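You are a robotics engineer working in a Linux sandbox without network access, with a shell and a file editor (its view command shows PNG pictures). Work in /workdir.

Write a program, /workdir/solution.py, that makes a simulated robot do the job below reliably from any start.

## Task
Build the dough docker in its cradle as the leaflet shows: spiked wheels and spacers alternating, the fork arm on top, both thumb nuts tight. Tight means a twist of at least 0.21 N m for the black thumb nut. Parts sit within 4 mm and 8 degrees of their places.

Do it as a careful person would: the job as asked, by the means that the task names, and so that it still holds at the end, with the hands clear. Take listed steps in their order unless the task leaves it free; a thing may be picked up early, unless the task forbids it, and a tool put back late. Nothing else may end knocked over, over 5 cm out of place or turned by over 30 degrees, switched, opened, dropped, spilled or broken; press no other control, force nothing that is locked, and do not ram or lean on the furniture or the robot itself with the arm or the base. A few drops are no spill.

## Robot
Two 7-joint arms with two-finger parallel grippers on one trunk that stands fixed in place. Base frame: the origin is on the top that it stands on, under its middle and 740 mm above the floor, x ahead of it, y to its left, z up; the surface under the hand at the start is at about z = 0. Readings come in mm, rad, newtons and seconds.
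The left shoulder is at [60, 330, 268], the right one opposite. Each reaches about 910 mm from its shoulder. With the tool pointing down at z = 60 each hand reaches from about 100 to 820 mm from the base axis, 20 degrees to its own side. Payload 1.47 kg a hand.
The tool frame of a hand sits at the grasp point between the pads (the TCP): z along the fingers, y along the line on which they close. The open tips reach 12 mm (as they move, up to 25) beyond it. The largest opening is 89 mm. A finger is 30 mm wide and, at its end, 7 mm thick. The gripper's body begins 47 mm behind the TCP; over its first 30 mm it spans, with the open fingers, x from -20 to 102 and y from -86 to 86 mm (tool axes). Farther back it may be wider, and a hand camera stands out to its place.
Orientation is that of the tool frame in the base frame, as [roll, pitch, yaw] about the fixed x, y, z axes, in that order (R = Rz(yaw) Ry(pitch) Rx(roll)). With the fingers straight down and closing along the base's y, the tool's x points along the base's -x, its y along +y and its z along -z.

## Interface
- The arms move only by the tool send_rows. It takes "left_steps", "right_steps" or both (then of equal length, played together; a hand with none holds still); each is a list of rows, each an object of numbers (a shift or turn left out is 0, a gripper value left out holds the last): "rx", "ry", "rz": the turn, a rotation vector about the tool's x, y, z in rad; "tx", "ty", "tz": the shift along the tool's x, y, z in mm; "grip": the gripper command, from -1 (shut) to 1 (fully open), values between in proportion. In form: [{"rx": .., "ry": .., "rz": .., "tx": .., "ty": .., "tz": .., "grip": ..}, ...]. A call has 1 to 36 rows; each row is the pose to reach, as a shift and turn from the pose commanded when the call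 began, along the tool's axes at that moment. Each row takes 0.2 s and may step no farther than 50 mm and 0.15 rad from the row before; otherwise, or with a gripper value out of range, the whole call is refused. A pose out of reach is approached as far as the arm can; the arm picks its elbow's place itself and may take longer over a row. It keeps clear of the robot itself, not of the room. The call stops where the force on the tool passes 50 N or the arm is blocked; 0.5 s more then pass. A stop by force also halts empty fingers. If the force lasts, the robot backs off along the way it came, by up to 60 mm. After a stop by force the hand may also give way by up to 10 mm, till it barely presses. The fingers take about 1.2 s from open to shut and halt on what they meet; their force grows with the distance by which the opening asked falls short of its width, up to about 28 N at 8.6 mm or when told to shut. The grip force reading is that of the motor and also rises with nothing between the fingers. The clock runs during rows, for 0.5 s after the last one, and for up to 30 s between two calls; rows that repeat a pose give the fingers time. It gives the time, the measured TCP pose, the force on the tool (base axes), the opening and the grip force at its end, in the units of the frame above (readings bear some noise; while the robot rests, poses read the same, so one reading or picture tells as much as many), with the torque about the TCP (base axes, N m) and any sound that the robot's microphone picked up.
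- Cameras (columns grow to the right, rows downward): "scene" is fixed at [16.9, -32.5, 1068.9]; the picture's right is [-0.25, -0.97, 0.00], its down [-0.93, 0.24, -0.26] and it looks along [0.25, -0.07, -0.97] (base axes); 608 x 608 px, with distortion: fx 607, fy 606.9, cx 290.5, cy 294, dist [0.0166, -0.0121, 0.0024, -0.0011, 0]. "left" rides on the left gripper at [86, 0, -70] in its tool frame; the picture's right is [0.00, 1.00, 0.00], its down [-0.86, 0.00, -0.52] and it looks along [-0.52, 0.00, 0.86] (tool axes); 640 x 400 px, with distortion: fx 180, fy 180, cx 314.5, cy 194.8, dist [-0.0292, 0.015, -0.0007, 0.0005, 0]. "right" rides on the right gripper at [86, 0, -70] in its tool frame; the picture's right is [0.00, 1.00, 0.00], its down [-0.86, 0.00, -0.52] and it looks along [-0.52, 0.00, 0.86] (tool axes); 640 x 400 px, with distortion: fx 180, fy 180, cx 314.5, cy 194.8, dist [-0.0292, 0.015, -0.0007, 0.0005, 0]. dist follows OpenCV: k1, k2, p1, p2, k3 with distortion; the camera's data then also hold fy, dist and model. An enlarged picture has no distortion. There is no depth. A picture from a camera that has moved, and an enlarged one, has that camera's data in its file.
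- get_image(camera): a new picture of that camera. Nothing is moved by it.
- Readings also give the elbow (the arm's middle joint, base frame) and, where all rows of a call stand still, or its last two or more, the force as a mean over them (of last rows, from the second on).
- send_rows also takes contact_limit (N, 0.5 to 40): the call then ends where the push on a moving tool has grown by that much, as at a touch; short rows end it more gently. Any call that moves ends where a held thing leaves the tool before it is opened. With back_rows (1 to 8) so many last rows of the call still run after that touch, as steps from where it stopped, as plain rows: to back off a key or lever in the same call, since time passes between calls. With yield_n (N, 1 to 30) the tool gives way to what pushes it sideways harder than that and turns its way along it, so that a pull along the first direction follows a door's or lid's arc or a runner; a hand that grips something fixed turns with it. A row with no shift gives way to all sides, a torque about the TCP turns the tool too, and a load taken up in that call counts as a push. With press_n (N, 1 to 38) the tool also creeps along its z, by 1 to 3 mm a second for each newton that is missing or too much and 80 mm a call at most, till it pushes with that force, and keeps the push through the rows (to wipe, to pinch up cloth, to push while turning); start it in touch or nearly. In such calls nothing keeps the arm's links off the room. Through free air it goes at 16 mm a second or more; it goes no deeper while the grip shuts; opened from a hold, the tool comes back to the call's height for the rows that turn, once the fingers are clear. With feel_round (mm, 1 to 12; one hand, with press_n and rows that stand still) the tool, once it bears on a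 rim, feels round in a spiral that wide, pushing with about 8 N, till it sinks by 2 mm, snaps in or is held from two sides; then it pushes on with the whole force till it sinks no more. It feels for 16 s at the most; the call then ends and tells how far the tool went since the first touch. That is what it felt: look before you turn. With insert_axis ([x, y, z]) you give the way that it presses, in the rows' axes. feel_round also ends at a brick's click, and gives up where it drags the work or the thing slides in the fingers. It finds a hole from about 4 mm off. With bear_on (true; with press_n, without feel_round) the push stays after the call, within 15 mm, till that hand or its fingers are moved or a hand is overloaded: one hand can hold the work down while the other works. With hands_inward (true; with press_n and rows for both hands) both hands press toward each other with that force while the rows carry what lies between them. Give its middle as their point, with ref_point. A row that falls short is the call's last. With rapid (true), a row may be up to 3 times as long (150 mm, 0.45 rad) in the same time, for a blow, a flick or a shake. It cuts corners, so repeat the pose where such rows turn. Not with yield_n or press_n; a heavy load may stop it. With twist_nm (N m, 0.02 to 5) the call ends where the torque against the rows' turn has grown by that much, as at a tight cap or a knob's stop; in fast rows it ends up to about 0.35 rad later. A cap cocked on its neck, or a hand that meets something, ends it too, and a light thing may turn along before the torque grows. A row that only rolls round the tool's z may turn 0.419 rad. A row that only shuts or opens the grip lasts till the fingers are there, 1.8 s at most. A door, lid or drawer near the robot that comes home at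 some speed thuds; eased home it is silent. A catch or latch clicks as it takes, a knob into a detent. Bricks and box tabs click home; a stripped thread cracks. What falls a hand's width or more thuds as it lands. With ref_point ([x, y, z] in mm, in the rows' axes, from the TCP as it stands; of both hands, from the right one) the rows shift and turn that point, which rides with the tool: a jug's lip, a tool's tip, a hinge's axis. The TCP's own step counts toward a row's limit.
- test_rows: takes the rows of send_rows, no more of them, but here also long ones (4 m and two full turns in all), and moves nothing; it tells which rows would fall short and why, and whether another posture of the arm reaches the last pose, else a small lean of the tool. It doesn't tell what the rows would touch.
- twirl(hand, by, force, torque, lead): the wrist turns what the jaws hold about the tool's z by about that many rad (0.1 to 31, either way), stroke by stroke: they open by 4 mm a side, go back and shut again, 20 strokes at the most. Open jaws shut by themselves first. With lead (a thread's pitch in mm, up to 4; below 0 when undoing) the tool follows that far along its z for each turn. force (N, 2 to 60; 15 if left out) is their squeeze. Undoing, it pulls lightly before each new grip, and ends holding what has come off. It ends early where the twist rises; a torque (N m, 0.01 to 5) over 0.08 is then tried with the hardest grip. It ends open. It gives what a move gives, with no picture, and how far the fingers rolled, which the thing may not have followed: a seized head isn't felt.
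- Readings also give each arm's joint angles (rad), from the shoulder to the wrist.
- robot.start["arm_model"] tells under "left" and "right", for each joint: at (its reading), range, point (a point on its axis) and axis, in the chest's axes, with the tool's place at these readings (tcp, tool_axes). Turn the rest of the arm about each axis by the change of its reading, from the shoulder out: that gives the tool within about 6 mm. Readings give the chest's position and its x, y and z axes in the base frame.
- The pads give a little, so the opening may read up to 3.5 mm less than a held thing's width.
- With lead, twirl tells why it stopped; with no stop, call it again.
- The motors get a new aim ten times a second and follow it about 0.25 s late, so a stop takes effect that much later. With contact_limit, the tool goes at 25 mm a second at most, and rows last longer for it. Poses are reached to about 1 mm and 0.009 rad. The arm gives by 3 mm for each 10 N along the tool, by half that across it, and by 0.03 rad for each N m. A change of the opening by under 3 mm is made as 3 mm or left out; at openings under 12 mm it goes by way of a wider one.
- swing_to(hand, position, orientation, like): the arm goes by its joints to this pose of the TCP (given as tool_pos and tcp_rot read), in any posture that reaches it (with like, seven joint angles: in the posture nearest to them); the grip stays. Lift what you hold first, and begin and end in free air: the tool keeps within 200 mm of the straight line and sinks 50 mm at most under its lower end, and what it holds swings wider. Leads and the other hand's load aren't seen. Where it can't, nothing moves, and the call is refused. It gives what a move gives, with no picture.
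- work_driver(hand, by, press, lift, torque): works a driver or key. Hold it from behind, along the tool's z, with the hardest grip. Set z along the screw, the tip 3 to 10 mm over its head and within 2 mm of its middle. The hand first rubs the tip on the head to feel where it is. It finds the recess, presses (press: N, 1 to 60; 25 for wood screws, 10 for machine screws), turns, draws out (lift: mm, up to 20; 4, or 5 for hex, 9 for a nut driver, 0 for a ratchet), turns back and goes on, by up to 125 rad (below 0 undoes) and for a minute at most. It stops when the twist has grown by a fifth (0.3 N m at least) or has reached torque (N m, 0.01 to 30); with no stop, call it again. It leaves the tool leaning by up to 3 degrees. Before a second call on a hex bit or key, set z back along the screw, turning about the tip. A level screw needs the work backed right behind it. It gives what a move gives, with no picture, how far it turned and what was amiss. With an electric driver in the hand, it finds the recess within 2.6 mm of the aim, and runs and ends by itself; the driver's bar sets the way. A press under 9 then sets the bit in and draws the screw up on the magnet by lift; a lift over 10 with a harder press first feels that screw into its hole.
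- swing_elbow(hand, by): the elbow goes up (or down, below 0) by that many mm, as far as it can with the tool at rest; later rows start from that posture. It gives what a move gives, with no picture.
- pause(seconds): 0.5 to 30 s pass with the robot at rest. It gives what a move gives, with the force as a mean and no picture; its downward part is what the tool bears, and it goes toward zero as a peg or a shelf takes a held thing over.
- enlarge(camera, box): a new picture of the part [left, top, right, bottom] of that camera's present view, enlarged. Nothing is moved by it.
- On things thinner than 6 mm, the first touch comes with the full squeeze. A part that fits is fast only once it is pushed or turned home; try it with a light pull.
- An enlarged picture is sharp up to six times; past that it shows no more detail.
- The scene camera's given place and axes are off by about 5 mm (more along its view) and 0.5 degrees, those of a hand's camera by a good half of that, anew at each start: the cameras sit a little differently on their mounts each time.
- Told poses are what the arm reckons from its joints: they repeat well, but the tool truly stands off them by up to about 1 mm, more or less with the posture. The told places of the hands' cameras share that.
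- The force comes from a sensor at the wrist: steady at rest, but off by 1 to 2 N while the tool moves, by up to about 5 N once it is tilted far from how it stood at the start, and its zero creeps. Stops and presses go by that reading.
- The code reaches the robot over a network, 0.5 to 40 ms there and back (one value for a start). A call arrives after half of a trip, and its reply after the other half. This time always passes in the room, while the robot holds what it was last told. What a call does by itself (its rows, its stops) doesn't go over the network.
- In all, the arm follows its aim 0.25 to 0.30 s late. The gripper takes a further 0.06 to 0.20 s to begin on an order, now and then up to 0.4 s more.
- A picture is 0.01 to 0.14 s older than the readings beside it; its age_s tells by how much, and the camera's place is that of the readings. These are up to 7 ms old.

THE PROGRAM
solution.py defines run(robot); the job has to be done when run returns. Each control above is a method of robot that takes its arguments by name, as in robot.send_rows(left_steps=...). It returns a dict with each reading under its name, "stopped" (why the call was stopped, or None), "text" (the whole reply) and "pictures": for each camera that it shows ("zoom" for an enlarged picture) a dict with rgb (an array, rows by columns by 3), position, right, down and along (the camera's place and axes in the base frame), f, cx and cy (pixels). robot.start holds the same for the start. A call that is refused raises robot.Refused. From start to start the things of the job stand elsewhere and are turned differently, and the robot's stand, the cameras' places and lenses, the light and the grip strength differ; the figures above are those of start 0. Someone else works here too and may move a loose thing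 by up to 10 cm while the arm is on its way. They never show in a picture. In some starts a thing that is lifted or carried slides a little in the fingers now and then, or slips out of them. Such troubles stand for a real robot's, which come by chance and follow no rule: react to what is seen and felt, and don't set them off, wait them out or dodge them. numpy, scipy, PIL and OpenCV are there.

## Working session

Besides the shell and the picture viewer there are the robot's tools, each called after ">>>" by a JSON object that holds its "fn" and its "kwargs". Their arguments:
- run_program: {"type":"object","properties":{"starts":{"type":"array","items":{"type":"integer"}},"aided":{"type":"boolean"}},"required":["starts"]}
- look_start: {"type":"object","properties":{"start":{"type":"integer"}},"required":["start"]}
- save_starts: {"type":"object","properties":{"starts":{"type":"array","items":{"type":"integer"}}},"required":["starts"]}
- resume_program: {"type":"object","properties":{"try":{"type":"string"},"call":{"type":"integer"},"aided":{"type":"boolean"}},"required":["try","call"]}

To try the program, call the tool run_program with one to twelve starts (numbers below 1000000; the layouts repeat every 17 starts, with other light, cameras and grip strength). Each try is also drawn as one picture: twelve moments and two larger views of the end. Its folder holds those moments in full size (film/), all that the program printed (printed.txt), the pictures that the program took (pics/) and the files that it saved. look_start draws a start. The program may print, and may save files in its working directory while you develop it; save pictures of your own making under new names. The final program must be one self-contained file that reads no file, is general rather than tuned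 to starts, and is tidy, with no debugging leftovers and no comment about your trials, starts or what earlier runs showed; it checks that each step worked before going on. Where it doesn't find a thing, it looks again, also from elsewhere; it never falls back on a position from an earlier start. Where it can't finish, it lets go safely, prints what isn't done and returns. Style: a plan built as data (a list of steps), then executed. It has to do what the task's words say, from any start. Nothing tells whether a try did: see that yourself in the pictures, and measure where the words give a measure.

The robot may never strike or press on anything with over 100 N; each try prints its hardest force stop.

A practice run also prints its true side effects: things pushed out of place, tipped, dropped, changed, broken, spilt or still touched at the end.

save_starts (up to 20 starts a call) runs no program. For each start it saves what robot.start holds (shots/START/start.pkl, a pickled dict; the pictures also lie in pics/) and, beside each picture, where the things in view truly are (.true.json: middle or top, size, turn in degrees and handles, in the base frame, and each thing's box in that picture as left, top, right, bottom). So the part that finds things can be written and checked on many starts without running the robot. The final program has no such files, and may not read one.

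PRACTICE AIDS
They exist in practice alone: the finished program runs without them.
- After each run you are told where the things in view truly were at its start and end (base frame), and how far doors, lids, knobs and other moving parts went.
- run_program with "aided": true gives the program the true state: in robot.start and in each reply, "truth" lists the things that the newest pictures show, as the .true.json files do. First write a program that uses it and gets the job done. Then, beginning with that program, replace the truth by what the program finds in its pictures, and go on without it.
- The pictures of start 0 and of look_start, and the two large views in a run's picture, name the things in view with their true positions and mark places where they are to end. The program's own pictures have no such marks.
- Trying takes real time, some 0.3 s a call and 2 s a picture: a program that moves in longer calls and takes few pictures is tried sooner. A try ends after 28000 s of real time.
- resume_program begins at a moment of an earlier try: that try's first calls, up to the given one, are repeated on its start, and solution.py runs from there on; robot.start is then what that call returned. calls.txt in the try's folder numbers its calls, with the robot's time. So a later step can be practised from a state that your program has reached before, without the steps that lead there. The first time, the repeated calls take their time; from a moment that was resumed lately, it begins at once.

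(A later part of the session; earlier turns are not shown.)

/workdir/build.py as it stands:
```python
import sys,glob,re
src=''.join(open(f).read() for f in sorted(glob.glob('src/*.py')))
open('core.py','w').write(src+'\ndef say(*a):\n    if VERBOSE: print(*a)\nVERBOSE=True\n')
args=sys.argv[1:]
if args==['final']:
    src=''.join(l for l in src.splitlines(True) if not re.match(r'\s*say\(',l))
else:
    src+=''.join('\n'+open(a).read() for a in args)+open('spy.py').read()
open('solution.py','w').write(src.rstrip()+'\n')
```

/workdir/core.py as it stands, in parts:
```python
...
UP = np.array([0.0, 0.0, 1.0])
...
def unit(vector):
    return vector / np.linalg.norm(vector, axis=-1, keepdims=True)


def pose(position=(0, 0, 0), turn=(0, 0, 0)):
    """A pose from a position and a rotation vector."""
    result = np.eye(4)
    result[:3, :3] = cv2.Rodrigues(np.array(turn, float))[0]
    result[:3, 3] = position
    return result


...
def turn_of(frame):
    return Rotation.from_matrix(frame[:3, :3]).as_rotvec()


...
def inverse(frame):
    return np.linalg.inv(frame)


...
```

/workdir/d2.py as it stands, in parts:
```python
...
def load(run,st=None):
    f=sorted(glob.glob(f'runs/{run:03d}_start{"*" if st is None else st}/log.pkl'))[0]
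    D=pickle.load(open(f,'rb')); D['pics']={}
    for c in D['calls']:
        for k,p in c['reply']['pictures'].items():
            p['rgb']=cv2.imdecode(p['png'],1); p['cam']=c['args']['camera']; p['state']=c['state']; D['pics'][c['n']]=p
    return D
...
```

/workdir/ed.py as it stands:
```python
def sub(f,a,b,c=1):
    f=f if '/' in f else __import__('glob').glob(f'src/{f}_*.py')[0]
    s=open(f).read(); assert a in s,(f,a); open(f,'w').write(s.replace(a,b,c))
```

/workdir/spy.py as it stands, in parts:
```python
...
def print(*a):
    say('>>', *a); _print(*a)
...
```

>>> {"fn": "run_program", "kwargs": {"starts": [2]}}

```text
start 2: the program ran to its end; ended at 1480 s after 561 calls; force stops 0; side effects: none; picture: runs/019_start2/film.png
truly, at the start (base frame, mm): docker cradle middle [338.0, -102.0, 56.0], turned -113.0 degrees; docker frame middle [470.0, -365.0, 95.0], turned -90.0 degrees; spiked wheel middle [455.0, 120.0, 31.0], turned -90.0 degrees; spacer middle [488.0, -24.0, 19.0], turned 39.0 degrees; spiked wheel middle [455.0, 208.0, 31.0], turned -90.0 degrees; spacer middle [347.0, -434.0, 19.0], turned 180.0 degrees; spiked wheel middle [455.0, 296.0, 31.0], turned -90.0 degrees; spacer middle [325.0, -323.0, 19.0], turned -31.0 degrees; spiked wheel middle [365.0, 120.0, 31.0], turned -90.0 degrees; spacer middle [222.0, -339.0, 19.0], turned 160.0 degrees; spiked wheel middle [365.0, 208.0, 31.0], turned -90.0 degrees; spacer middle [247.0, -456.0, 19.0], turned -166.0 degrees; spiked wheel middle [365.0, 296.0, 31.0], turned -90.0 degrees; spacer middle [276.0, -290.0, 19.0], turned 78.0 degrees; spiked wheel middle [275.0, 120.0, 31.0], turned -90.0 degrees; fork arm middle [411.0, -360.0, 29.0], turned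 -90.0 degrees
truly, at the end (base frame, mm): docker cradle middle [338.0, -102.0, 56.0], turned -113.0 degrees; docker frame middle [330.0, -121.0, 100.0], turned -112.0 degrees; spiked wheel middle [362.0, -42.0, 77.0], turned -140.0 degrees; spacer middle [363.0, -42.0, 67.0], turned 11.0 degrees; spiked wheel middle [362.0, -42.0, 114.0], turned 158.0 degrees; spiked wheel middle [362.0, -42.0, 152.0], turned -141.0 degrees; spiked wheel middle [362.0, -42.0, 39.0], turned 161.0 degrees; spiked wheel middle [362.0, -42.0, 95.0], turned 132.0 degrees; spacer middle [362.0, -42.0, 142.0], turned 155.0 degrees; spiked wheel middle [362.0, -42.0, 133.0], turned -141.0 degrees; spiked wheel middle [363.0, -42.0, 58.0], turned -112.0 degrees; fork arm middle [352.0, -70.0, 163.0], turned -112.0 degrees; black thumb nut middle [362.0, -42.0, 175.0], turned 50.0 degrees; black thumb nut middle [339.0, -97.0, 175.0], turned 41.0 degrees; checked napkin middle [348.0, 602.0, 21.0], its own corners [[456.0, 661.0, 1.0], [396.0, 523.0, 1.0], [374.0, 563.0, 29.0], [213.0, 710.0, 1.0]], 27% lying open; frame rack middle [443.0, -352.0, 46.0], turned -90.0 degrees
The dough docker is built.
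```

View /workdir/runs/019_start2/film.png

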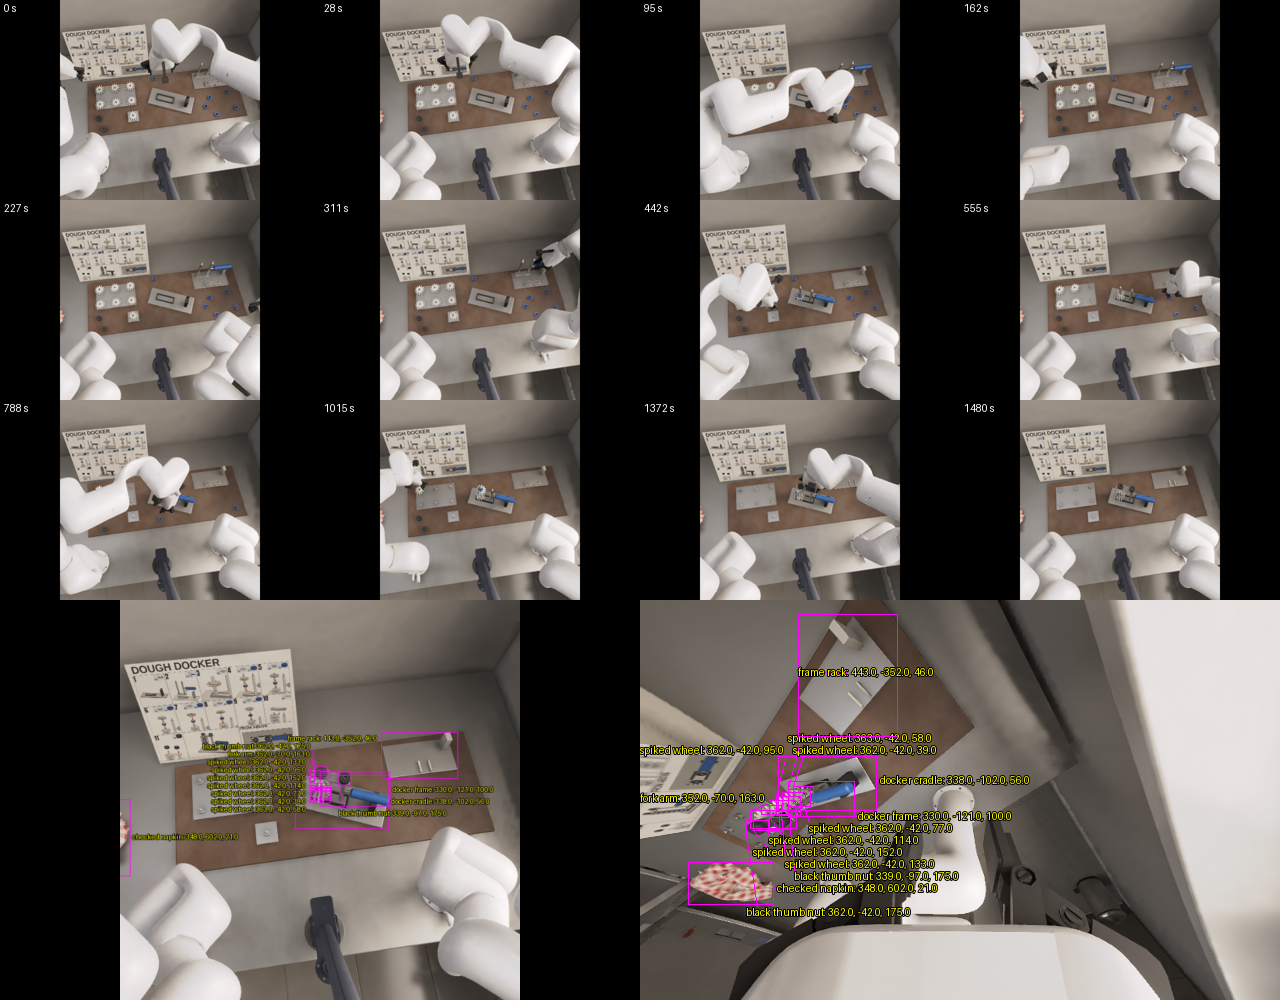

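```bash
cd /workdir; cp -r src src_v1; grep -v '^#' runs/019_start2/trace.txt | cut -c1-330 | head -110
```

```text
hints cradle [(0.96, [339.0, -103.0, 19.0]), (0.94, [338.0, -104.0, 20.0]), (0.91, [339.0, -102.0, 18.0]), (0.9, [338.0, -103.0, 18.0]), (0.86, [366.0, -39.0, 19.0]), (0.85, [366.0, -39.0, 19.0]), (0.84, [367.0, -38.0, 17.0]), (0.7, [365.0, -39.0, 18.0]), (0.5, [370.0, -116.0, 20.0]), (0.47, [321.0, -54.0, 26.0]), (0.44, [397.0,
CALIBRATE right 0.92 [ 338.11 -101.94   23.  ] tilt 0.18 [ 0.97  1.55 -3.71] [-0.03  0.06 -0.25]
CALIBRATE left 0.92 [ 338.31 -100.31   23.  ] tilt 0.14 [ 0.63  1.09 -2.55] [ 0.17 -0.02 -0.05]
BOARD [359.33 -70.29  14.  ] -1.826326215313041
hints cradle [(0.95, [339.0, -102.0, 22.0]), (0.94, [338.0, -102.0, 24.0]), (0.93, [338.0, -101.0, 21.0]), (0.9, [338.0, -103.0, 22.0]), (0.86, [366.0, -37.0, 22.0]), (0.85, [366.0, -38.0, 22.0]), (0.84, [365.0, -37.0, 21.0]), (0.7, [365.0, -39.0, 22.0]), (0.5, [369.0, -116.0, 24.0]), (0.43, [396.0, -52.0, 24.0]), (0.43, [321.0,
EXAMINE cradle 0.9 [ 338.27 -100.47   23.7 ] yaw -112.9 tilt 0.3
hints frame [(0.69, [469.0, -366.0, 19.0]), (0.2, [469.0, -463.0, 20.0])]
EXAMINE frame 0.79 [ 470.39 -365.09   18.83] yaw -90.0 tilt 0.1
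hints spiked wheel [(0.86, [457.0, 298.0, 24.0]), (0.85, [457.0, 207.0, 25.0]), (0.85, [458.0, 120.0, 25.0]), (0.84, [458.0, 210.0, 24.0]), (0.81, [370.0, 298.0, 24.0]), (0.8, [365.0, 298.0, 23.0]), (0.8, [371.0, 214.0, 22.0]), (0.8, [370.0, 207.0, 24.0]), (0.8, [278.0, 124.0, 23.0]), (0.79, [366.0, 120.0, 31.0]), (0.79, [366.0,
EXAMINE spiked wheel 0.83 [454.75 297.29  32.4 ] yaw 0.1 tilt 0.3
EXAMINE spiked wheel 0.68 [455.   209.33  32.29] yaw 0.1 tilt 0.1
EXAMINE spiked wheel 0.8 [455.16 121.44  31.49] yaw 0.1 tilt 0.2
EXAMINE spiked wheel 0.78 [364.8  297.25  31.83] yaw 0.0 tilt 0.3
EXAMINE spiked wheel 0.8 [365.   209.31  32.36] yaw 0.1 tilt 0.2
EXAMINE spiked wheel 0.78 [275.18 121.23  31.84] yaw -0.0 tilt 0.2
EXAMINE spiked wheel 0.8 [365.05 121.25  32.19] yaw 0.1 tilt 0.4
hints spacer [(0.95, [489.0, -25.0, 17.0]), (0.94, [348.0, -434.0, 7.0]), (0.94, [327.0, -324.0, 17.0]), (0.94, [278.0, -291.0, 17.0]), (0.94, [277.0, -289.0, 17.0]), (0.94, [327.0, -322.0, 17.0]), (0.94, [325.0, -322.0, 15.0]), (0.93, [251.0, -456.0, 7.0]), (0.93, [225.0, -336.0, 8.0]), (0.92, [354.0, -434.0, 9.0]), (0.9, [226.
EXAMINE spacer 0.95 [488.14 -22.46  19.18] yaw 0.0 tilt 0.3
EXAMINE spacer 0.96 [ 347.25 -433.72   18.98] yaw 0.0 tilt 0.3
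EXAMINE spacer 0.88 [ 325.06 -323.27   19.59] yaw -0.0 tilt 0.4
EXAMINE spacer 0.88 [ 276.28 -289.79   19.87] yaw 0.0 tilt 0.5
EXAMINE spacer 0.95 [ 247.15 -455.64   19.67] yaw 0.0 tilt 0.4
EXAMINE spacer 0.9 [ 221.89 -338.97   19.17] yaw -0.0 tilt 0.2
hints fork arm [(0.94, [412.0, -361.0, 28.0]), (0.92, [411.0, -360.0, 28.0]), (0.81, [468.0, -313.0, 24.0]), (0.69, [102.0, -360.0, 23.0]), (0.64, [447.0, -336.0, 3.0]), (0.61, [444.0, -331.0, 16.0]), (0.6, [465.0, -305.0, 26.0]), (0.57, [573.0, 116.0, 12.0]), (0.54, [293.0, -312.0, 32.0]), (0.52, [294.0, -300.0, 32.0]), (0.51, 
EXAMINE fork arm 0.95 [ 411.14 -360.08   29.76] yaw 90.0 tilt 0.3
hints thumb nut [(0.82, [226.0, 281.0, 20.0]), (0.82, [228.0, 283.0, 12.0]), (0.81, [293.0, 309.0, 13.0]), (0.81, [293.0, 309.0, 13.0]), (0.76, [494.0, -23.0, 11.0]), (0.74, [495.0, -23.0, 8.0]), (0.72, [497.0, -298.0, 34.0]), (0.7, [287.0, 145.0, 10.0]), (0.69, [387.0, 11.0, 15.0]), (0.66, [228.0, -345.0, -1.0]), (0.66, [327.0,
EXAMINE thumb nut 0.8 [224.91 282.15  23.58] yaw -0.0 tilt 0.8
EXAMINE thumb nut 0.76 [288.91 308.5   23.75] yaw 0.0 tilt 0.8
PICK right frame [ 470.39 -365.09   18.83] heading -90 tilt 33 [-36.05   0.    81.44]
follow frame 0.79 [ 470.24 -364.92   18.79] by [-0.15  0.17 -0.04] [-0.05  0.17 -0.04]
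follow frame 0.8 [ 470.14 -364.95   18.35] by [-0.1  -0.02 -0.45] [-0.04 -0.01 -0.02]
follow cradle 0.67 [ 337.54 -101.96   21.81] by [-0.72 -1.49 -1.89] [-0.32  0.16 -0.09]
follow cradle 0.69 [ 337.54 -101.95   21.35] by [-0.    0.02 -0.46] [0.01 0.11 0.01]
held 0.75 [-37.3   -0.52  82.21] by [-1.76 -0.12  1.08] [ 0.44 -0.34  0.34]
aim error [ 0.65 -0.12  0.52]
height 0.31 of 0.0 0.0
CHECK frame in the cradle 0.81 [-0.08  0.03  4.9 ] [-0.11 -0.36 -0.09]
CHECK frame in the cradle 0.82 [ 0.29 -0.2   2.58] [-0.12 -0.75 -0.13]
PICK right spiked wheel [365.05 121.25  32.19] heading -135 tilt 0 [ 0.   -0.   16.81]
follow spiked wheel 0.79 [365.71 119.79  31.56] by [ 0.66 -1.47 -0.63] [-0.08  0.29 -0.11]
follow spiked wheel 0.77 [365.97 119.88  32.49] by [0.26 0.09 0.92] [ 0.24 -0.08 -0.01]
follow frame 0.85 [ 330.41 -120.36   23.47] by [ 1.06  0.38 -0.31] [0.25 0.24 0.07]
follow frame 0.82 [ 330.55 -120.31   23.33] by [ 0.15  0.05 -0.13] [ 0.06  0.02 -0.04]
held 0.8 [-1.49 -0.34 18.4 ] by [-1.18 -0.45  1.59] [-0.2  -0.41  0.15]
aim error [-0.42  0.1   0.72]
height 80.22 of 80.2 0.0
CHECK spiked wheel 1 on the axle 0.66 [ 0.21 -0.27  0.92] [0.07 0.25 2.47]
PICK left spacer [ 276.28 -289.79   19.87] heading 135 tilt 0 [-0.   -0.   21.88]
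follow spacer 0.96 [ 276.68 -288.9    19.55] by [ 0.4   0.89 -0.31] [-0.15 -0.18  0.  ]
follow spacer 0.96 [ 276.68 -288.94   19.63] by [ 0.   -0.04  0.08] [-0.25 -0.37 -0.  ]
follow frame 0.83 [ 330.4  -118.45   23.6 ] by [-0.15  1.87  0.26] [-0.17  0.13 -0.06]
follow frame 0.81 [ 330.39 -118.59   23.75] by [-0.01 -0.15  0.15] [ 0.03 -0.06 -0.03]
held 0.78 [-0.99 -0.81 22.33] by [-0.69 -0.7   0.66] [ 0.71 -0.08 -0.  ]
aim error [ 0.04 -0.09  0.37]
height 66.87 of 66.8 0.0
CHECK spacer 1 on the axle 0.86 [ 1.17 -0.42  0.68] [ 0.1   0.28 -0.  ]
PICK left spiked wheel [275.18 121.23  31.84] heading 135 tilt 0 [-0.   -0.   16.81]
follow spiked wheel 0.83 [275.05 121.24  31.86] by [-0.13  0.01  0.02] [0.14 0.   0.04]
follow spiked wheel 0.81 [275.17 121.09  32.64] by [ 0.13 -0.15  0.78] [ 0.03 -0.01 -0.02]
follow frame 0.83 [ 330.23 -118.48   23.83] by [-0.16  0.12  0.08] [-0.01  0.01  0.01]
follow frame 0.8 [ 330.21 -118.81   23.37] by [-0.01 -0.34 -0.46] [ 0.05 -0.07  0.02]
held 0.79 [-0.37 -0.53 17.77] by [-0.67 -0.57  0.71] [ 0.29 -0.79  0.3 ]
aim error [0.04 0.58 0.59]
height 61.59 of 61.8 0.0
CHECK spiked wheel 2 on the axle 0.65 [-0.23  1.11 -0.33] [ 0.15 -0.03  0.16]
PICK left spacer [488.14 -22.46  19.18] heading 135 tilt 0 [-0.   -0.   21.88]
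follow spacer 0.96 [488.23 -22.65  19.61] by [ 0.09 -0.2   0.43] [-0.02 -0.01  0.  ]
follow spacer 0.96 [488.22 -22.69  19.64] by [-0.01 -0.03  0.04] [-0.27 -0.16 -0.  ]
follow frame 0.86 [ 330.48 -118.5    23.71] by [0.27 0.31 0.33] [-0.07  0.08  0.01]
follow frame 0.81 [ 330.41 -118.7    23.63] by [-0.07 -0.2  -0.08] [ 0.02 -0.07 -0.04]
held 0.79 [-0.39 -0.71 21.95] by [-0.54 -0.69  0.49] [-0.12  0.01  0.01]
aim error [0.13 0.67 0.15]
height 48.55 of 48.2 0.0
CHECK spacer 2 on the axle 0.87 [0.62 0.21 0.84] [0.27 0.61 0.  ]
PICK left spiked wheel [455.16 121.44  31.49] heading 165 tilt 0 [ 0.   -0.   16.81]
follow spiked wheel 0.8 [454.98 121.57  31.58] by [-0.18  0.13  0.09] [ 0.01  0.26 -0.02]
follow spiked wheel 0.78 [455.24 121.28  32.66] by [ 0.25 -0.29  1.08] [-0.01 -0.01 -0.03]
follow frame 0.86 [ 330.59 -118.75   23.71] by [ 0.18 -0.05  0.09] [-0.01  0.04 -0.06]
follow frame 0.82 [ 330.68 -118.79   23.51] by [ 0.09 -0.05 -0.2 ] [ 0.04 -0.   -0.  ]
held 0.81 [-1.82 -0.93 18.33] by [-1.36 -0.66  1.59] [ 0.23 -0.92  0.32]
aim error [-0.11  0.2   0.29]
height 87.59 of 42.2 0.0
follow frame 0.82 [ 330.59 -118.62   23.97] by [-0.09  0.17  0.45] [-0.03  0.01 -0.13]
held 0.79 [-2.13 -0.85 18.19] by [-0.31  0.09 -0.14] [ 0.18 -0.1   0.04]
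aim error [-1.35 -0.25 -0.55]
height 42.15 of 42.4 0.0
CHECK spiked wheel 3 on the axle 0.6 [-0.5  -0.41 -1.87] [0.11 0.19 0.62]
PICK right spacer [ 325.06 -323.27   19.59] heading 180 tilt 0 [ 0.   -0.   21.88]
follow spacer 0.96 [ 325.3  -323.2    19.36] by [ 0.24  0.07 -0.23] [ 0.    0.22 -0.  ]
follow spacer 0.94 [ 325.53 -323.05   20.25] by [0.23 0.15 0.89] [ 0.31 -0.38 -0.  ]
follow frame 0.87 [ 330.59 -119.98   23.63] by [-0.   -1.35 -0.33] [ 0.11  0.05 -0.03]
follow frame 0.82 [ 330.61 -120.19   23.25] by [ 0.02 -0.22 -0.38] [ 0.04 -0.08 -0.01]
held 0.8 [-1.97 -0.32 24.31] by [-1.98 -0.27  2.36] [ 0.38 -1.48  0.01]
aim error [0.32 0.61 0.39]
height 26.59 of 26.7 0.0
CHECK spacer 3 on the axle 0.84 [-0.31  0.03 -0.07] [-0.3  -0.03  0.  ]
PICK right spiked wheel [365.   209.31  32.36] heading -105 tilt 0 [ 0.    0.   16.81]
follow spiked wheel 0.74 [365.74 208.17  31.57] by [ 0.75 -1.14 -0.79] [-0.02 -0.05 -0.09]
follow spiked wheel 0.77 [365.89 208.29  32.18] by [0.14 0.11 0.61] [ 0.05 -0.1   0.02]
follow frame 0.84 [ 330.89 -120.53   23.25] by [ 0.28 -0.34 -0.01] [-0.04  0.03  0.19]
follow frame 0.81 [ 331.   -120.68   23.03] by [ 0.12 -0.15 -0.22] [ 0.07 -0.05  0.  ]
held 0.81 [-2.32 -0.15 18.76] by [-2.04  0.19  2.04] [ 0.24 -1.07  0.07]
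aim error [-0.24  0.21  0.49]
height 22.59 of 22.8 0.0
CHECK spiked wheel 4 on the axle 0.63 [-0.01 -0.86 -0.75] [0.13 0.19 3.33]
PICK right spacer [ 347.25 -433.72   18.98] heading 150 tilt 0 [ 0.   -0.   21.88]
follow spacer 0.96 [ 347.05 -433.91   19.54] by [-0.2  -0.19  0.55] [ 0.07 -0.07 -0.  ]
follow spacer 0.95 [ 346.83 -433.91   18.82] by [-0.23 -0.   -0.72] [-0.02  0.11  0.  ]
follow frame 0.86 [ 330.77 -120.56   23.65] by [-0.23  0.12  0.62] [-0.05  0.05  0.02]
follow frame 0.82 [ 330.62 -120.91   23.32] by [-0.15 -0.35 -0.33] [ 0.02 -0.11 -0.02]
```

```bash
cd /workdir
T=runs/019_start2/trace.txt; grep -v '^#' $T | cut -c1-200 | tail -n +111 | grep -v follow; echo; grep -n -A22 'PICK right frame' $T | cut -c1-210; tail -32 $T | cut -c1-250; ls -l --time-style=full-iso runs/019_start2/pics | awk '{print $7,$9}' | grep png | sed -n '1p;8p;20p;54p;60p;100p;140p;$p'; ls runs/019_start2/pics | wc -l; du -sh runs/019_start2
```

```text
held 0.76 [-0.7  -0.03 22.72] by [-0.72 -0.22  0.14] [ 0.22 -0.13  0.  ]
aim error [ 0.    0.04 -0.43]
height 58.17 of 9.4 0.0
held 0.81 [-0.83 -0.39 22.64] by [-0.13 -0.37 -0.08] [ 0.43 -0.03  0.  ]
aim error [0.31 0.23 0.23]
height 9.73 of 9.4 0.0
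CHECK spacer 4 on the axle 0.85 [ 0.68  0.23 -1.24] [ 0.17  0.3  -9.74]
PICK right spiked wheel [455.   209.33  32.29] heading -135 tilt 0 [ 0.   -0.   16.81]
held 0.8 [-1.95 -0.21 18.1 ] by [-1.66  0.24  1.13] [ 0.48 -1.31  0.11]
aim error [-0.12 -0.03  0.13]
height 4.13 of 4.5 0.0
CHECK spiked wheel 5 on the axle 0.63 [ 0.53 -0.17 -0.7 ] [ 0.17  0.32 -0.13]
PICK left spacer [ 221.89 -338.97   19.17] heading -150 tilt 15 [12.   -0.   22.28]
LAY [240.66 -26.49  19.55] tilt 0
EXAMINE spacer 0.97 [239.94 -23.3   19.81] yaw -90.0 tilt 0.3
PICK left spacer [239.94 -23.3   19.81] heading 120 tilt 0 [ 0.   -0.   21.88]
held 0.75 [-4.1  -0.83 25.83] by [-3.61 -0.7   3.85] [-0.96 -3.82 -0.08]
aim error [-0.32  0.36  0.38]
height 36.19 of 0.0 0.0
held 0.76 [-1.18 -0.96 22.4 ] by [ 2.92 -0.13 -3.43] [ 0.33 -0.58  0.04]
aim error [-0.58 -0.3   0.06]
height -1.54 of 0.0 0.0
CHECK spacer 5 on the axle 0.87 [ 0.67  0.2  -0.85] [-0.51  0.54 -0.  ]
PICK left spiked wheel [364.8  297.25  31.83] heading 165 tilt 0 [ 0.   -0.   16.81]
held 0.79 [-1.17 -0.68 17.3 ] by [-1.37 -0.77  0.45] [ 0.11 -0.63  0.43]
aim error [-0.24  0.56  0.23]
height -1.07 of 0.0 0.0
CHECK spiked wheel 6 on the axle 0.65 [ 0.66  0.04 -0.24] [0.35 0.26 0.1 ]
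PICK right spacer [ 247.15 -455.64   19.67] heading 150 tilt 15 [12.    0.   22.28]
LAY [ 458.   -113.46   19.53] tilt 0
EXAMINE spacer 0.94 [ 458.29 -113.46   18.91] yaw 59.7 tilt 0.4
PICK right spacer [ 458.29 -113.46   18.91] heading -150 tilt 0 [ 0.   -0.   21.88]
held 0.79 [-4.15 -0.24 26.33] by [-3.9  -0.12  3.79] [-0.34 -3.66 -0.05]
aim error [-0.1  -0.04  0.58]
height 17.88 of 0.0 0.0
held 0.8 [-1.68  0.03 23.17] by [ 2.47  0.27 -3.16] [ 0.07  2.55 -0.02]
aim error [ 1.    0.15 -0.49]
height 19.92 of 0.0 0.0
held 0.78 [-1.8  -0.33 23.83] by [-0.12 -0.36  0.66] [-0.07  0.14 -0.  ]
aim error [ 0.46 -0.41 -0.47]
height -1.96 of 0.0 0.0
CHECK spacer 6 on the axle 0.9 [ 0.05 -0.46 -1.48] [ 0.23 -0.07  9.74]
PICK left spiked wheel [454.75 297.29  32.4 ] heading 165 tilt 0 [ 0.   -0.   16.81]
held 0.79 [-1.3  -0.44 18.44] by [-1.09 -0.58  1.44] [ 0.37 -0.87  0.05]
aim error [0.06 0.22 0.51]
height -0.7 of 0.0 0.0
CHECK spiked wheel 7 on the axle 0.73 [ 0.75  0.28 -0.88] [ 0.39  0.49 -0.23]
PICK right fork arm [ 411.14 -360.08   29.76] heading 90 tilt 0 [-0.    0.   22.85]
held 0.81 [-0.26 -0.22 22.14] by [-0.37 -0.67 -0.92] [0.53 0.39 0.09]
aim error [-0.35 -0.44  0.08]
height 0.28 of 0.0 0.0
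CHECK fork arm on the studs 0.74 [-0.47 -0.32  0.36] [-0.35  0.   -0.57]
PICK right thumb nut [224.91 282.15  23.58] heading -135 tilt 1 [ 0.   -0.   20.66]
held 0.84 [-0.83 -0.5  21.67] by [-0.57  0.01  0.55] [ 0.8   1.22 -0.02]
aim error [0.31 0.47 0.  ]
height 5.2 of 0.0 5.4
CHECK thumb nut tight on the axle 0.77 [-0.28 -1.83 -1.5 ] [0.2  0.06 9.74]
PICK right thumb nut [288.91 308.5   23.75] heading -135 tilt 1 [ 0.   -0.   20.66]
held 0.9 [-0.48 -0.36 20.68] by [ 0.05  0.19 -0.21] [ 0.55  0.89 -0.  ]
aim error [ 0.02 -0.1   0.4 ]
height 4.6 of 0.0 5.4
CHECK thumb nut tight on the post 0.84 [-0.49 -0.3  -1.54] [ 0.41 -0.11 -9.74]
>> The dough docker is built.

147:PICK right frame [ 470.39 -365.09   18.83] heading -90 tilt 33 [-36.05   0.    81.44]
148-#119 294s swing l  [224.5, 468.9, 388.7] F [-0.3, 0.5, -0.2] M [-0.07, -0.04, 0.0] w 88.8 0.0
149-#120 297s swing r  [470.6, -379.5, 259.5] F [-0.2, -0.6, 0.7] M [0.01, -0.02, -0.01] w 88.8 0.2
150-#121 299s send_ r  [470.7, -379.5, 259.5] F [-0.3, -0.6, 0.9] M [0.0, -0.03, -0.02] w 39.1 0.1
151-#122 enlarge right 
152-follow frame 0.79 [ 470.24 -364.92   18.79] by [-0.15  0.17 -0.04] [-0.05  0.17 -0.04]
153-#123 304s send_ r {'contact_limit': 7.0} [470.5, -379.7, 151.4] F [-0.1, -0.6, 1.2] M [-0.03, -0.02, 0.0] w 39.1 0.2
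154-#124 enlarge right 
155-follow frame 0.8 [ 470.14 -364.95   18.35] by [-0.1  -0.02 -0.45] [-0.04 -0.01 -0.02]
156-#125 305s send_ r {'contact_limit': 7.0} [470.7, -379.6, 131.1] F [-0.3, -0.6, 1.2] M [-0.04, -0.03, -0.01] w 39.1 0.0
157-#126 308s send_ r {'contact_limit': 5.0} [470.4, -379.6, 105.6] F [-0.1, -0.8, 1.2] M [0.0, -0.02, -0.01] w 39.1 0.1
158-#127 309s send_ r  [470.3, -379.6, 105.7] F [-0.6, -0.6, 1.6] M [-0.01, -0.04, -0.01] w 26.9 28.0
159-#128 311s send_ r {'contact_limit': 7.0} [470.3, -379.3, 130.9] F [-0.2, -1.0, -3.2] M [-0.03, -0.03, -0.02] w 26.9 27.5
160-#129 312s send_ r  [470.4, -379.7, 257.7] F [-0.3, -0.4, -3.7] M [-0.07, -0.05, -0.03] w 26.9 28.2
161-#130 314s swing r  [297.5, -197.2, 257.3] F [-0.2, -0.7, -3.6] M [-0.03, 0.03, 0.01] w 26.9 28.4
162-#131 enlarge right 
163-follow cradle 0.67 [ 337.54 -101.96   21.81] by [-0.72 -1.49 -1.89] [-0.32  0.16 -0.09]
164-#132 316s send_ r  [324.1, -132.8, 258.5] F [-0.5, -0.1, -3.3] M [-0.11, -0.01, -0.03] w 26.9 27.6
165-#133 322s send_ r {'contact_limit': 7.0} [323.8, -134.8, 132.0] F [-0.4, -0.4, -3.1] M [-0.1, 0.01, -0.02] w 26.9 28.0
166-#134 enlarge right 
167-follow cradle 0.69 [ 337.54 -101.95   21.35] by [-0.    0.02 -0.46] [0.01 0.11 0.01]
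168-held 0.75 [-37.3   -0.52  82.21] by [-1.76 -0.12  1.08] [ 0.44 -0.34  0.34]
169-#135 324s send_ r {'contact_limit': 7.0} [323.0, -134.4, 126.8] F [-0.5, -0.4, -3.3] M [-0.07, 0.01, -0.01] w 26.9 28.1
#537 1295s send_ r {'contact_limit': 5.0} [290.2, 306.4, 43.1] F [-0.9, -0.2, -0.9] M [0.04, -0.16, 0.0] w 42.3 0.1
#538 1296s send_ r  [290.3, 306.4, 43.0] F [-0.9, -0.3, -1.0] M [0.05, -0.17, 0.0] w 29.2 27.7
#539 1298s send_ r {'contact_limit': 7.0} [290.0, 306.0, 67.3] F [-0.6, -0.1, -1.2] M [0.02, -0.1, 0.0] w 29.2 27.5
#540 1300s send_ r  [289.5, 306.5, 252.4] F [-0.7, -0.5, -1.6] M [0.07, -0.11, -0.01] w 29.2 28.1
#541 1302s swing r  [313.3, -34.1, 253.4] F [-0.6, -0.3, -0.8] M [0.07, -0.1, -0.01] w 29.2 27.7
#542 enlarge right 
follow frame 0.68 [ 330.47 -121.01   23.89] by [-0.69  0.75  0.64] [-0.12  0.22  0.36]
#543 1304s send_ r  [339.4, -99.2, 252.6] F [-0.7, 0.0, -0.7] M [0.01, -0.12, 0.0] w 29.2 28.2
#544 1306s send_ r {'contact_limit': 7.0} [338.7, -99.4, 224.2] F [-0.5, -0.2, -0.5] M [0.03, -0.08, 0.01] w 29.2 27.7
#545 enlarge right 
follow frame 0.74 [ 330.46 -121.13   23.58] by [-0.02 -0.12 -0.31] [ 0.03 -0.11 -0.03]
held 0.9 [-0.48 -0.36 20.68] by [ 0.05  0.19 -0.21] [ 0.55  0.89 -0.  ]
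#546 1307s send_ r {'contact_limit': 7.0} [339.3, -98.8, 216.3] F [-0.7, -0.2, -0.8] M [0.05, -0.13, 0.0] w 29.2 27.9
aim error [ 0.02 -0.1   0.4 ]
#547 1309s send_ r {'contact_limit': 4.0} [339.7, -99.0, 201.5] F [-0.9, -1.4, 1.7] M [0.06, -0.04, 0.03] w 29.2 28.2
height 4.6 of 0.0 5.4
#548 1310s send_ r  [339.7, -98.8, 200.2] F [-0.5, -0.2, -0.5] M [0.05, -0.11, 0.0] w 42.3 0.2
#549 1311s send_ r {'contact_limit': 7.0} [340.0, -97.7, 206.4] F [-0.8, -0.5, -0.7] M [0.08, -0.14, 0.0] w 42.3 0.1
#550 1312s send_ r {'contact_limit': 5.0} [340.0, -98.6, 202.5] F [-0.7, -0.5, -0.8] M [0.09, -0.12, 0.0] w 42.3 0.0
#551 1372s twirl r {'by': 15, 'force': 15, 'torque': 0.3, 'lead': 1.0} [339.3, -98.2, 200.9] F [-0.3, -0.1, -1.0] M [0.02, -0.07, -0.01] w 44.4 0.0 fingers rolled: 14.992 strokes: 6
#552 1373s send_ r {'contact_limit': 7.0} [339.7, -98.3, 204.2] F [-0.3, 0.2, -1.0] M [-0.01, -0.05, -0.01] w 44.4 0.1
#553 1374s send_ r {'contact_limit': 5.0} [339.5, -98.2, 200.1] F [-0.2, -0.1, -0.8] M [0.03, -0.04, -0.01] w 44.4 0.1
#554 1436s twirl r {'by': 15, 'force': 15, 'torque': 0.3, 'lead': 1.0} [338.8, -98.5, 199.0] F [-0.1, 0.5, -0.7] M [-0.05, -0.03, -0.01] w 44.4 0.1 fingers rolled: 14.992 strokes: 7
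#555 1436s send_ r {'contact_limit': 7.0} [340.6, -98.0, 202.0] F [-0.5, -0.1, -0.8] M [0.01, -0.08, 0.01] w 44.4 0.0
#556 1437s send_ r {'contact_limit': 5.0} [339.6, -98.1, 197.6] F [-0.4, 0.2, -0.6] M [-0.01, -0.07, 0.0] w 44.4 0.1
#557 1475s twirl r {'by': 15, 'force': 15, 'torque': 0.3, 'lead': 1.0} [339.9, -98.2, 196.5] F [-0.5, 0.2, -0.4] M [-0.03, -0.09, -0.01] w 44.4 0.0 fingers rolled: 7.941 strokes: 5 stopped: the twist at the wrist rose to the torque asked for
#558 1476s send_ r {'contact_limit': 7.0} [339.6, -98.3, 221.8] F [-0.6, 0.0, -0.6] M [0.01, -0.12, 0.01] w 44.4 0.1
#559 1478s send_ r  [340.2, -98.1, 252.0] F [-0.4, 0.5, -0.6] M [-0.08, -0.07, 0.0] w 44.4 0.0
#560 enlarge right 
CHECK thumb nut tight on the post 0.84 [-0.49 -0.3  -1.54] [ 0.41 -0.11 -9.74]
#561 1480s swing r  [224.3, -468.6, 389.2] F [-0.6, 0.1, -0.6] M [-0.02, -0.11, -0.01] w 44.4 0.0
>> The dough docker is built.
00:00:00.000000000 000_left.png
00:00:00.000000000 014_zoom.png
00:00:00.000000000 045_zoom.png
00:00:00.000000000 128_zoom.png
00:00:00.000000000 145_zoom.png
00:00:00.000000000 323_zoom.png
00:00:00.000000000 504_zoom.png
00:00:00.000000000 610_zoom.png
318
94M	runs/019_start2
```

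```bash
cd /workdir && cat > t8.py <<'E'
from dims import *
import sys
D=load(int(sys.argv[1]),int(sys.argv[2]))
def T(r,h): return pose(r[h+'_tool_pos'],Rotation.from_euler('xyz',r[h+'_tcp_rot']).as_rotvec())
aim={h:T(D['start'],h) for h in ('left','right')}
rows=[]
for c in D['calls']:
    a=c['args']; r=c['reply']
    if 't' not in r: continue
    h=a.get('hand') or ('left' if 'left_steps' in a else 'right')
    if c['call']=='swing_to': aim[h]=pose(a['position'],Rotation.from_euler('xyz',a['orientation']).as_rotvec())
    elif c['call']=='send_rows':
        l=a[h+'_steps'][-1]; aim[h]=aim[h]@pose([l.get(k,0) for k in ('tx','ty','tz')],[l.get(k,0) for k in ('rx','ry','rz')])
    m=T(r,h)
    if r['stopped'] or c['call']=='twirl': aim[h]=m
    sh=np.array([60,330 if h=='left' else -330,0]); rad=unit((m[:3,3]-sh)*(1,1,0)); e=m[:3,3]-aim[h][:3,3]
    if int(sys.argv[3])<=c['n']<=int(sys.argv[4]): print(c['n'],c['call'][:5],h[0],a.get('contact_limit',''),m[:3,3],'err rad/tan/z',np.array([e@rad,e@np.cross(UP,rad),e[2]]),np.degrees(turn_of(m@inverse(aim[h]))),r[h+'_wrist_force'],(r['stopped'] or '')[:150])
E
python3 t8.py 19 2 225 330
```

```text
225 send_ l 4.0 [363.8 -40.9 138.6] err rad/tan/z [0.03 0.48 0.4 ] [-0.23  0.06 -0.12] [-0.5, 0.2, 0.2] 
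226 send_ l  [363.8 -40.9 138.6] err rad/tan/z [0.03 0.48 0.4 ] [-0.23  0.06 -0.12] [-0.5, 0.2, 0.3] 
227 send_ l 7.0 [363.3 -41.2 162.9] err rad/tan/z [-0.05 -0.1  -0.3 ] [-0.19 -0.05 -0.12] [-0.4, 0.3, -0.1] 
228 send_ l  [363.3 -40.9 251.9] err rad/tan/z [-0.28  0.09 -0.31] [-0.19 -0.05 -0.  ] [-0.5, -0.2, -0.7] 
230 swing l  [455.1 121.6 250.2] err rad/tan/z [-0.08  0.09  0.26] [-0.19  0.07  0.14] [-0.5, 0.1, 0.0] 
231 send_ l  [455.1 121.5 250.2] err rad/tan/z [-0.04  0.    0.26] [-0.19  0.07  0.14] [-0.6, 0.0, 0.1] 
233 send_ l 7.0 [454.7 122.   93.2] err rad/tan/z [-0.47  0.19 -0.19] [-0.17 -0.07  0.05] [-0.3, 0.4, -0.2] 
235 send_ l 7.0 [455.  121.6  74.9] err rad/tan/z [-0.38  0.11  0.43] [-0.19 -0.17  0.08] [-0.6, -0.1, 0.0] 
236 send_ l 5.0 [455.5 121.1  49.2] err rad/tan/z [ 0.3  -0.1  -0.27] [-0.19 -0.17  0.08] [-0.5, 0.2, -0.1] 
237 send_ l  [455.6 121.   49.4] err rad/tan/z [ 0.44 -0.14 -0.07] [-0.19 -0.17  0.08] [-0.6, 0.3, 0.1] 
238 send_ l 7.0 [454.8 121.4  74.7] err rad/tan/z [-0.46 -0.16  0.23] [-0.19 -0.17  0.08] [-0.4, 0.1, 0.1] 
239 send_ l  [455.4 121.1 250. ] err rad/tan/z [ 0.21 -0.14  0.1 ] [-0.16 -0.06  0.19] [-0.2, 0.3, -0.3] 
240 swing l  [337.8  23.6 249.9] err rad/tan/z [ 0.32 -0.21 -0.07] [-0.24 -0.15 -0.06] [-0.6, 0.5, -0.1] 
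242 send_ l  [363.4 -40.9 249.5] err rad/tan/z [-0.33 -0.27 -0.47] [-0.24 -0.15  0.17] [-0.4, 0.3, -0.2] 
243 send_ l 7.0 [363.7 -40.8 215.2] err rad/tan/z [-0.5  -0.03  0.11] [-0.28 -0.14  0.24] [-0.4, 0.4, -0.3] 
245 send_ l 7.0 [364.  -42.2 209.8] err rad/tan/z [-0.04  0.21  0.28] [ 0.14  0.12 -0.14] [-0.6, 0.3, -0.5] 
246 send_ l 4.0 [364.7 -42.8 183.5] err rad/tan/z [0. 0. 0.] [0. 0. 0.] [-0.3, 0.6, 0.4] stopped in row 16 (left hand): the force on the tool changed by as much as was asked; the commanded pose now lies on the row's line, as far along as t
247 send_ l 7.0 [362.8 -41.3 215.7] err rad/tan/z [-1.49 -0.15 -0.82] [-0.15 -0.06  0.26] [-0.6, 0.1, -0.8] 
249 send_ l 7.0 [363.2 -41.6 209.3] err rad/tan/z [-1.4  -0.23 -0.55] [-0.01 -0.21  0.23] [-0.4, 0.1, -0.3] 
250 send_ l 4.0 [363.8 -42.  138.4] err rad/tan/z [-0.72 -0.07 -0.21] [-0.01 -0.21  0.23] [-0.1, 0.5, -0.3] 
251 send_ l  [363.5 -42.1 138.1] err rad/tan/z [-0.83 -0.36 -0.51] [-0.19 -0.22  0.29] [-0.4, 0.5, -0.3] 
252 send_ l 7.0 [363.5 -42.2 162.9] err rad/tan/z [-0.75 -0.43 -0.71] [-0.3  -0.26  0.23] [-0.1, -0.1, -0.2] 
253 send_ l  [363.1 -41.7 247.9] err rad/tan/z [-1.39 -0.42 -0.01] [-0.3  -0.26  0.23] [-0.4, 0.6, 0.1] 
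255 swing l  [223.5 469.  388.4] err rad/tan/z [-0.64  0.72 -0.5 ] [-0.12 -0.27  0.11] [-0.5, -0.1, -0.3] 
256 swing r  [ 325.6 -322.6  253.2] err rad/tan/z [0.69 0.57 0.1 ] [0.01 0.35 0.23] [-0.3, -1.0, 0.2] 
257 send_ r  [ 325.5 -322.9  253.1] err rad/tan/z [0.58 0.27 0.  ] [ 0.01 -0.05  0.11] [-0.4, -0.9, 0.3] 
259 send_ r 7.0 [ 324.6 -323.1   86.1] err rad/tan/z [-0.65  0.04 -0.14] [0.01 0.01 0.12] [-1.0, -0.5, 0.1] 
261 send_ r 7.0 [ 325.8 -323.1   67.3] err rad/tan/z [ 0.46 -0.03  0.17] [ 0.16 -0.18  0.12] [-0.7, -0.5, 0.3] 
262 send_ r 5.0 [ 325.3 -323.2   42.1] err rad/tan/z [-0.04 -0.11 -0.03] [ 0.16 -0.07  0.12] [-0.7, -0.8, 0.2] 
263 send_ r  [ 325.3 -323.2   42.2] err rad/tan/z [-0.04 -0.11  0.07] [ 0.16 -0.07  0.12] [-0.8, -0.7, 0.7] 
264 send_ r 7.0 [ 325.5 -323.2   67. ] err rad/tan/z [ 0.16 -0.12 -0.13] [ 0.16 -0.18  0.12] [-0.7, -0.7, 0.2] 
265 send_ r  [ 325.3 -323.   253.2] err rad/tan/z [-0.03  0.09  0.14] [ 0.11 -0.07  0.12] [-0.4, -0.6, 0.4] 
266 swing r  [338.2  24.6 252.9] err rad/tan/z [ 0.15  0.18 -0.07] [ 0.12 -0.14  0.21] [-0.1, -0.8, 0.6] 
268 send_ r  [364.2 -40.8 252.5] err rad/tan/z [-0.06 -0.13 -0.47] [-0.15 -0.06  0.1 ] [-0.4, -0.2, 0.1] 
269 send_ r 7.0 [363.9 -42.  219.5] err rad/tan/z [ 0.16 -0.06 -0.3 ] [-0.16  0.05  0.12] [-0.6, -0.5, 0.4] 
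271 send_ r 7.0 [364.8 -43.4 215.1] err rad/tan/z [ 0.39 -0.53  0.39] [ 0.1  -0.09  0.12] [-0.6, -0.6, 0.3] 
272 send_ r 4.0 [364.4 -43.1 137.7] err rad/tan/z [ 0.22  0.17 -0.16] [ 0.1  -0.09  0.12] [-1.3, -0.6, 0.3] 
273 send_ r  [364.4 -43.1 137.6] err rad/tan/z [ 0.22  0.17 -0.26] [ 0.1  -0.09  0.12] [-1.0, -1.0, 0.5] 
274 send_ r 7.0 [364.4 -43.1 162.3] err rad/tan/z [ 0.22  0.17 -0.56] [0.18 0.01 0.12] [-0.7, -0.5, 0.1] 
275 send_ r  [364.1 -43.4 252.7] err rad/tan/z [-0.21  0.16  0.03] [0.18 0.01 0.12] [-0.6, -0.7, 0.4] 
277 swing r  [365.  209.8 249.3] err rad/tan/z [ 0.38  0.28 -0.68] [-0.15 -0.11  0.03] [-0.5, -0.5, 0.2] 
278 send_ r  [364.8 209.6 250.3] err rad/tan/z [0.11 0.36 0.32] [-0.04 -0.14  0.03] [-0.8, -0.7, 0.3] 
280 send_ r 7.0 [366.  208.4  93.4] err rad/tan/z [ 0.28 -0.08  0.02] [-0.02 -0.1   0.12] [-0.7, -0.7, 0.3] 
282 send_ r 7.0 [366.  208.4  74.4] err rad/tan/z [ 0.14 -0.03  0.4 ] [-0.17  0.08  0.1 ] [-0.6, -0.5, 0.3] 
283 send_ r 5.0 [366.3 208.7  49. ] err rad/tan/z [ 0.55 -0.14  0.  ] [-0.08 -0.    0.1 ] [-0.7, -0.4, 0.2] 
284 send_ r  [366.3 208.5  48.9] err rad/tan/z [ 0.37 -0.24 -0.1 ] [-0.08 -0.    0.1 ] [-0.9, -0.6, 0.4] 
285 send_ r 7.0 [366.3 207.9  73.9] err rad/tan/z [-0.15 -0.54 -0.1 ] [-0.08 -0.    0.1 ] [-0.4, -0.5, -0.1] 
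286 send_ r  [366.  208.2 249.5] err rad/tan/z [-0.04 -0.13 -0.31] [-0.17  0.08  0.1 ] [-0.8, -0.6, 0.0] 
287 swing r  [338.4  22.3 249.7] err rad/tan/z [-0.   -0.46 -0.19] [-0.07 -0.02  0.31] [-0.6, -0.3, 0.2] 
289 send_ r  [363.5 -42.2 249.9] err rad/tan/z [-0.11  0.47  0.01] [-0.07 -0.02  0.03] [-0.7, -0.8, 0.2] 
290 send_ r 7.0 [363.8 -42.7 214.9] err rad/tan/z [0.05 0.04 0.29] [-0.16  0.06 -0.16] [-0.8, -0.3, 0.0] 
292 send_ r 7.0 [364.9 -44.2 209.9] err rad/tan/z [ 0.15 -0.19  0.49] [ 0.03 -0.23 -0.23] [-0.5, -0.5, -0.2] 
293 send_ r 4.0 [364.7 -43.7 137.4] err rad/tan/z [ 0.26  0.54 -0.22] [-0.04 -0.06 -0.12] [-0.9, 0.2, 0.3] 
294 send_ r  [365.7 -44.  137.5] err rad/tan/z [ 0.79 -0.36 -0.12] [-0.04 -0.06 -0.12] [-0.8, -0.5, 0.3] 
295 send_ r 7.0 [365.4 -44.3 162.6] err rad/tan/z [ 0.36 -0.38 -0.02] [ 0.   -0.18 -0.12] [-1.0, -0.4, 0.2] 
296 send_ r  [365.4 -44.4 248.1] err rad/tan/z [ 0.29 -0.45  0.49] [ 0.   -0.18 -0.12] [-1.0, -0.4, -0.3] 
298 swing r  [ 347.2 -433.2  252.4] err rad/tan/z [-0.33  0.44 -0.64] [-0.16 -0.15 -0.19] [-1.1, -0.5, 0.1] 
299 send_ r  [ 347.1 -433.1  252.5] err rad/tan/z [-0.46  0.5  -0.54] [-0.1  -0.05 -0.19] [-0.7, -0.6, 0.2] 
301 send_ r 7.0 [ 347.6 -433.5   86.5] err rad/tan/z [0.28 0.57 0.08] [-0.18  0.01 -0.19] [-0.8, -0.6, -0.1] 
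303 send_ r 7.0 [ 346.6 -433.6   65.4] err rad/tan/z [-0.45  0.19 -0.3 ] [-0.1   0.   -0.19] [-0.8, -0.7, 0.1] 
304 send_ r 5.0 [ 347.1 -433.7   40. ] err rad/tan/z [ 0.05  0.27 -0.7 ] [-0.15 -0.1  -0.19] [-0.6, -0.7, 0.0] 
305 send_ r  [ 347.  -433.7   41.4] err rad/tan/z [-0.04  0.23  0.7 ] [-0.15 -0.1  -0.19] [-0.5, -0.6, 0.2] 
306 send_ r 7.0 [ 347.  -433.7   65.9] err rad/tan/z [-0.04  0.23  0.2 ] [-0.15 -0.1  -0.19] [-0.6, -0.8, -0.1] 
307 send_ r  [ 346.4 -433.6  253.5] err rad/tan/z [-0.64  0.12  0.48] [-0.15 -0.1  -0.19] [-0.7, -0.6, -0.1] 
308 swing r  [338.8  23.5 253.2] err rad/tan/z [0.61 0.27 0.21] [-0.07 -0.08  0.25] [-0.3, -0.8, -0.5] 
310 send_ r  [364.5 -41.8 253.1] err rad/tan/z [0.4  0.23 0.11] [-0.01  0.08  0.14] [-0.5, -1.1, 0.1] 
311 send_ r 7.0 [364.4 -42.1 220.2] err rad/tan/z [ 0.4  -0.24 -0.18] [-0.16 -0.05  0.23] [-0.6, -0.7, -0.2] 
313 send_ r 7.0 [364.  -42.9 212.6] err rad/tan/z [-0.07  0.02 -0.43] [ 0.16 -0.23  0.14] [-0.4, -0.4, -0.5] 
314 send_ r 4.0 [364.3 -42.5 186.6] err rad/tan/z [0. 0. 0.] [ 0.  0. -0.] [-1.2, -0.8, -0.1] stopped in row 15 (right hand): the force on the tool changed by as much as was asked; the commanded pose now lies on the row's line, as far along as 
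315 send_ r 7.0 [363.9 -43.3 219.5] err rad/tan/z [-0.42 -0.23 -0.53] [-0.29  0.28 -0.27] [-0.7, -0.4, -0.4] 
317 send_ r 7.0 [364.3 -43.  213.2] err rad/tan/z [ 0.27 -0.25  0.23] [-0.04 -0.04 -0.31] [-0.7, -0.5, 0.1] 
318 send_ r 4.0 [363.8 -43.4 138.1] err rad/tan/z [-0.43  0.03  0.28] [-0.04 -0.04 -0.31] [-0.8, -0.2, -0.4] 
319 send_ r  [364.8 -43.4 137.9] err rad/tan/z [ 0.3  -0.66  0.08] [-0.04 -0.04 -0.31] [-1.0, -0.3, -0.1] 
320 send_ r 7.0 [363.8 -43.4 163. ] err rad/tan/z [-0.43  0.03  0.18] [-0.04 -0.04 -0.31] [-0.8, -0.5, -0.3] 
321 send_ r  [364.8 -43.3 252.5] err rad/tan/z [ 0.37 -0.59 -0.08] [-0.16  0.1  -0.31] [-0.7, -0.8, -0.4] 
323 swing r  [455.1 209.2 249.7] err rad/tan/z [-0.08 -0.16 -0.17] [-0.12  0.27 -0.09] [-0.9, -0.6, -0.2] 
324 send_ r  [455.2 209.1 249.6] err rad/tan/z [-0.11 -0.3  -0.27] [-0.12  0.27 -0.09] [-0.8, -0.6, -0.2] 
326 send_ r 7.0 [455.7 208.3  93.7] err rad/tan/z [0.29 0.2  0.39] [-0.12  0.1   0.14] [-0.9, -0.6, 0.3] 
328 send_ r 7.0 [455.7 208.3  73.9] err rad/tan/z [0.22 0.32 0.05] [0.16 0.08 0.15] [-1.0, -0.8, -0.3] 
329 send_ r 5.0 [455.6 207.9  48.3] err rad/tan/z [-0.17  0.17 -0.55] [0.08 0.16 0.15] [-0.6, -0.7, -0.1] 
330 send_ r  [456.4 207.8  49. ] err rad/tan/z [ 0.23 -0.54  0.15] [0.08 0.16 0.15] [-1.1, -0.9, -0.1] 
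```

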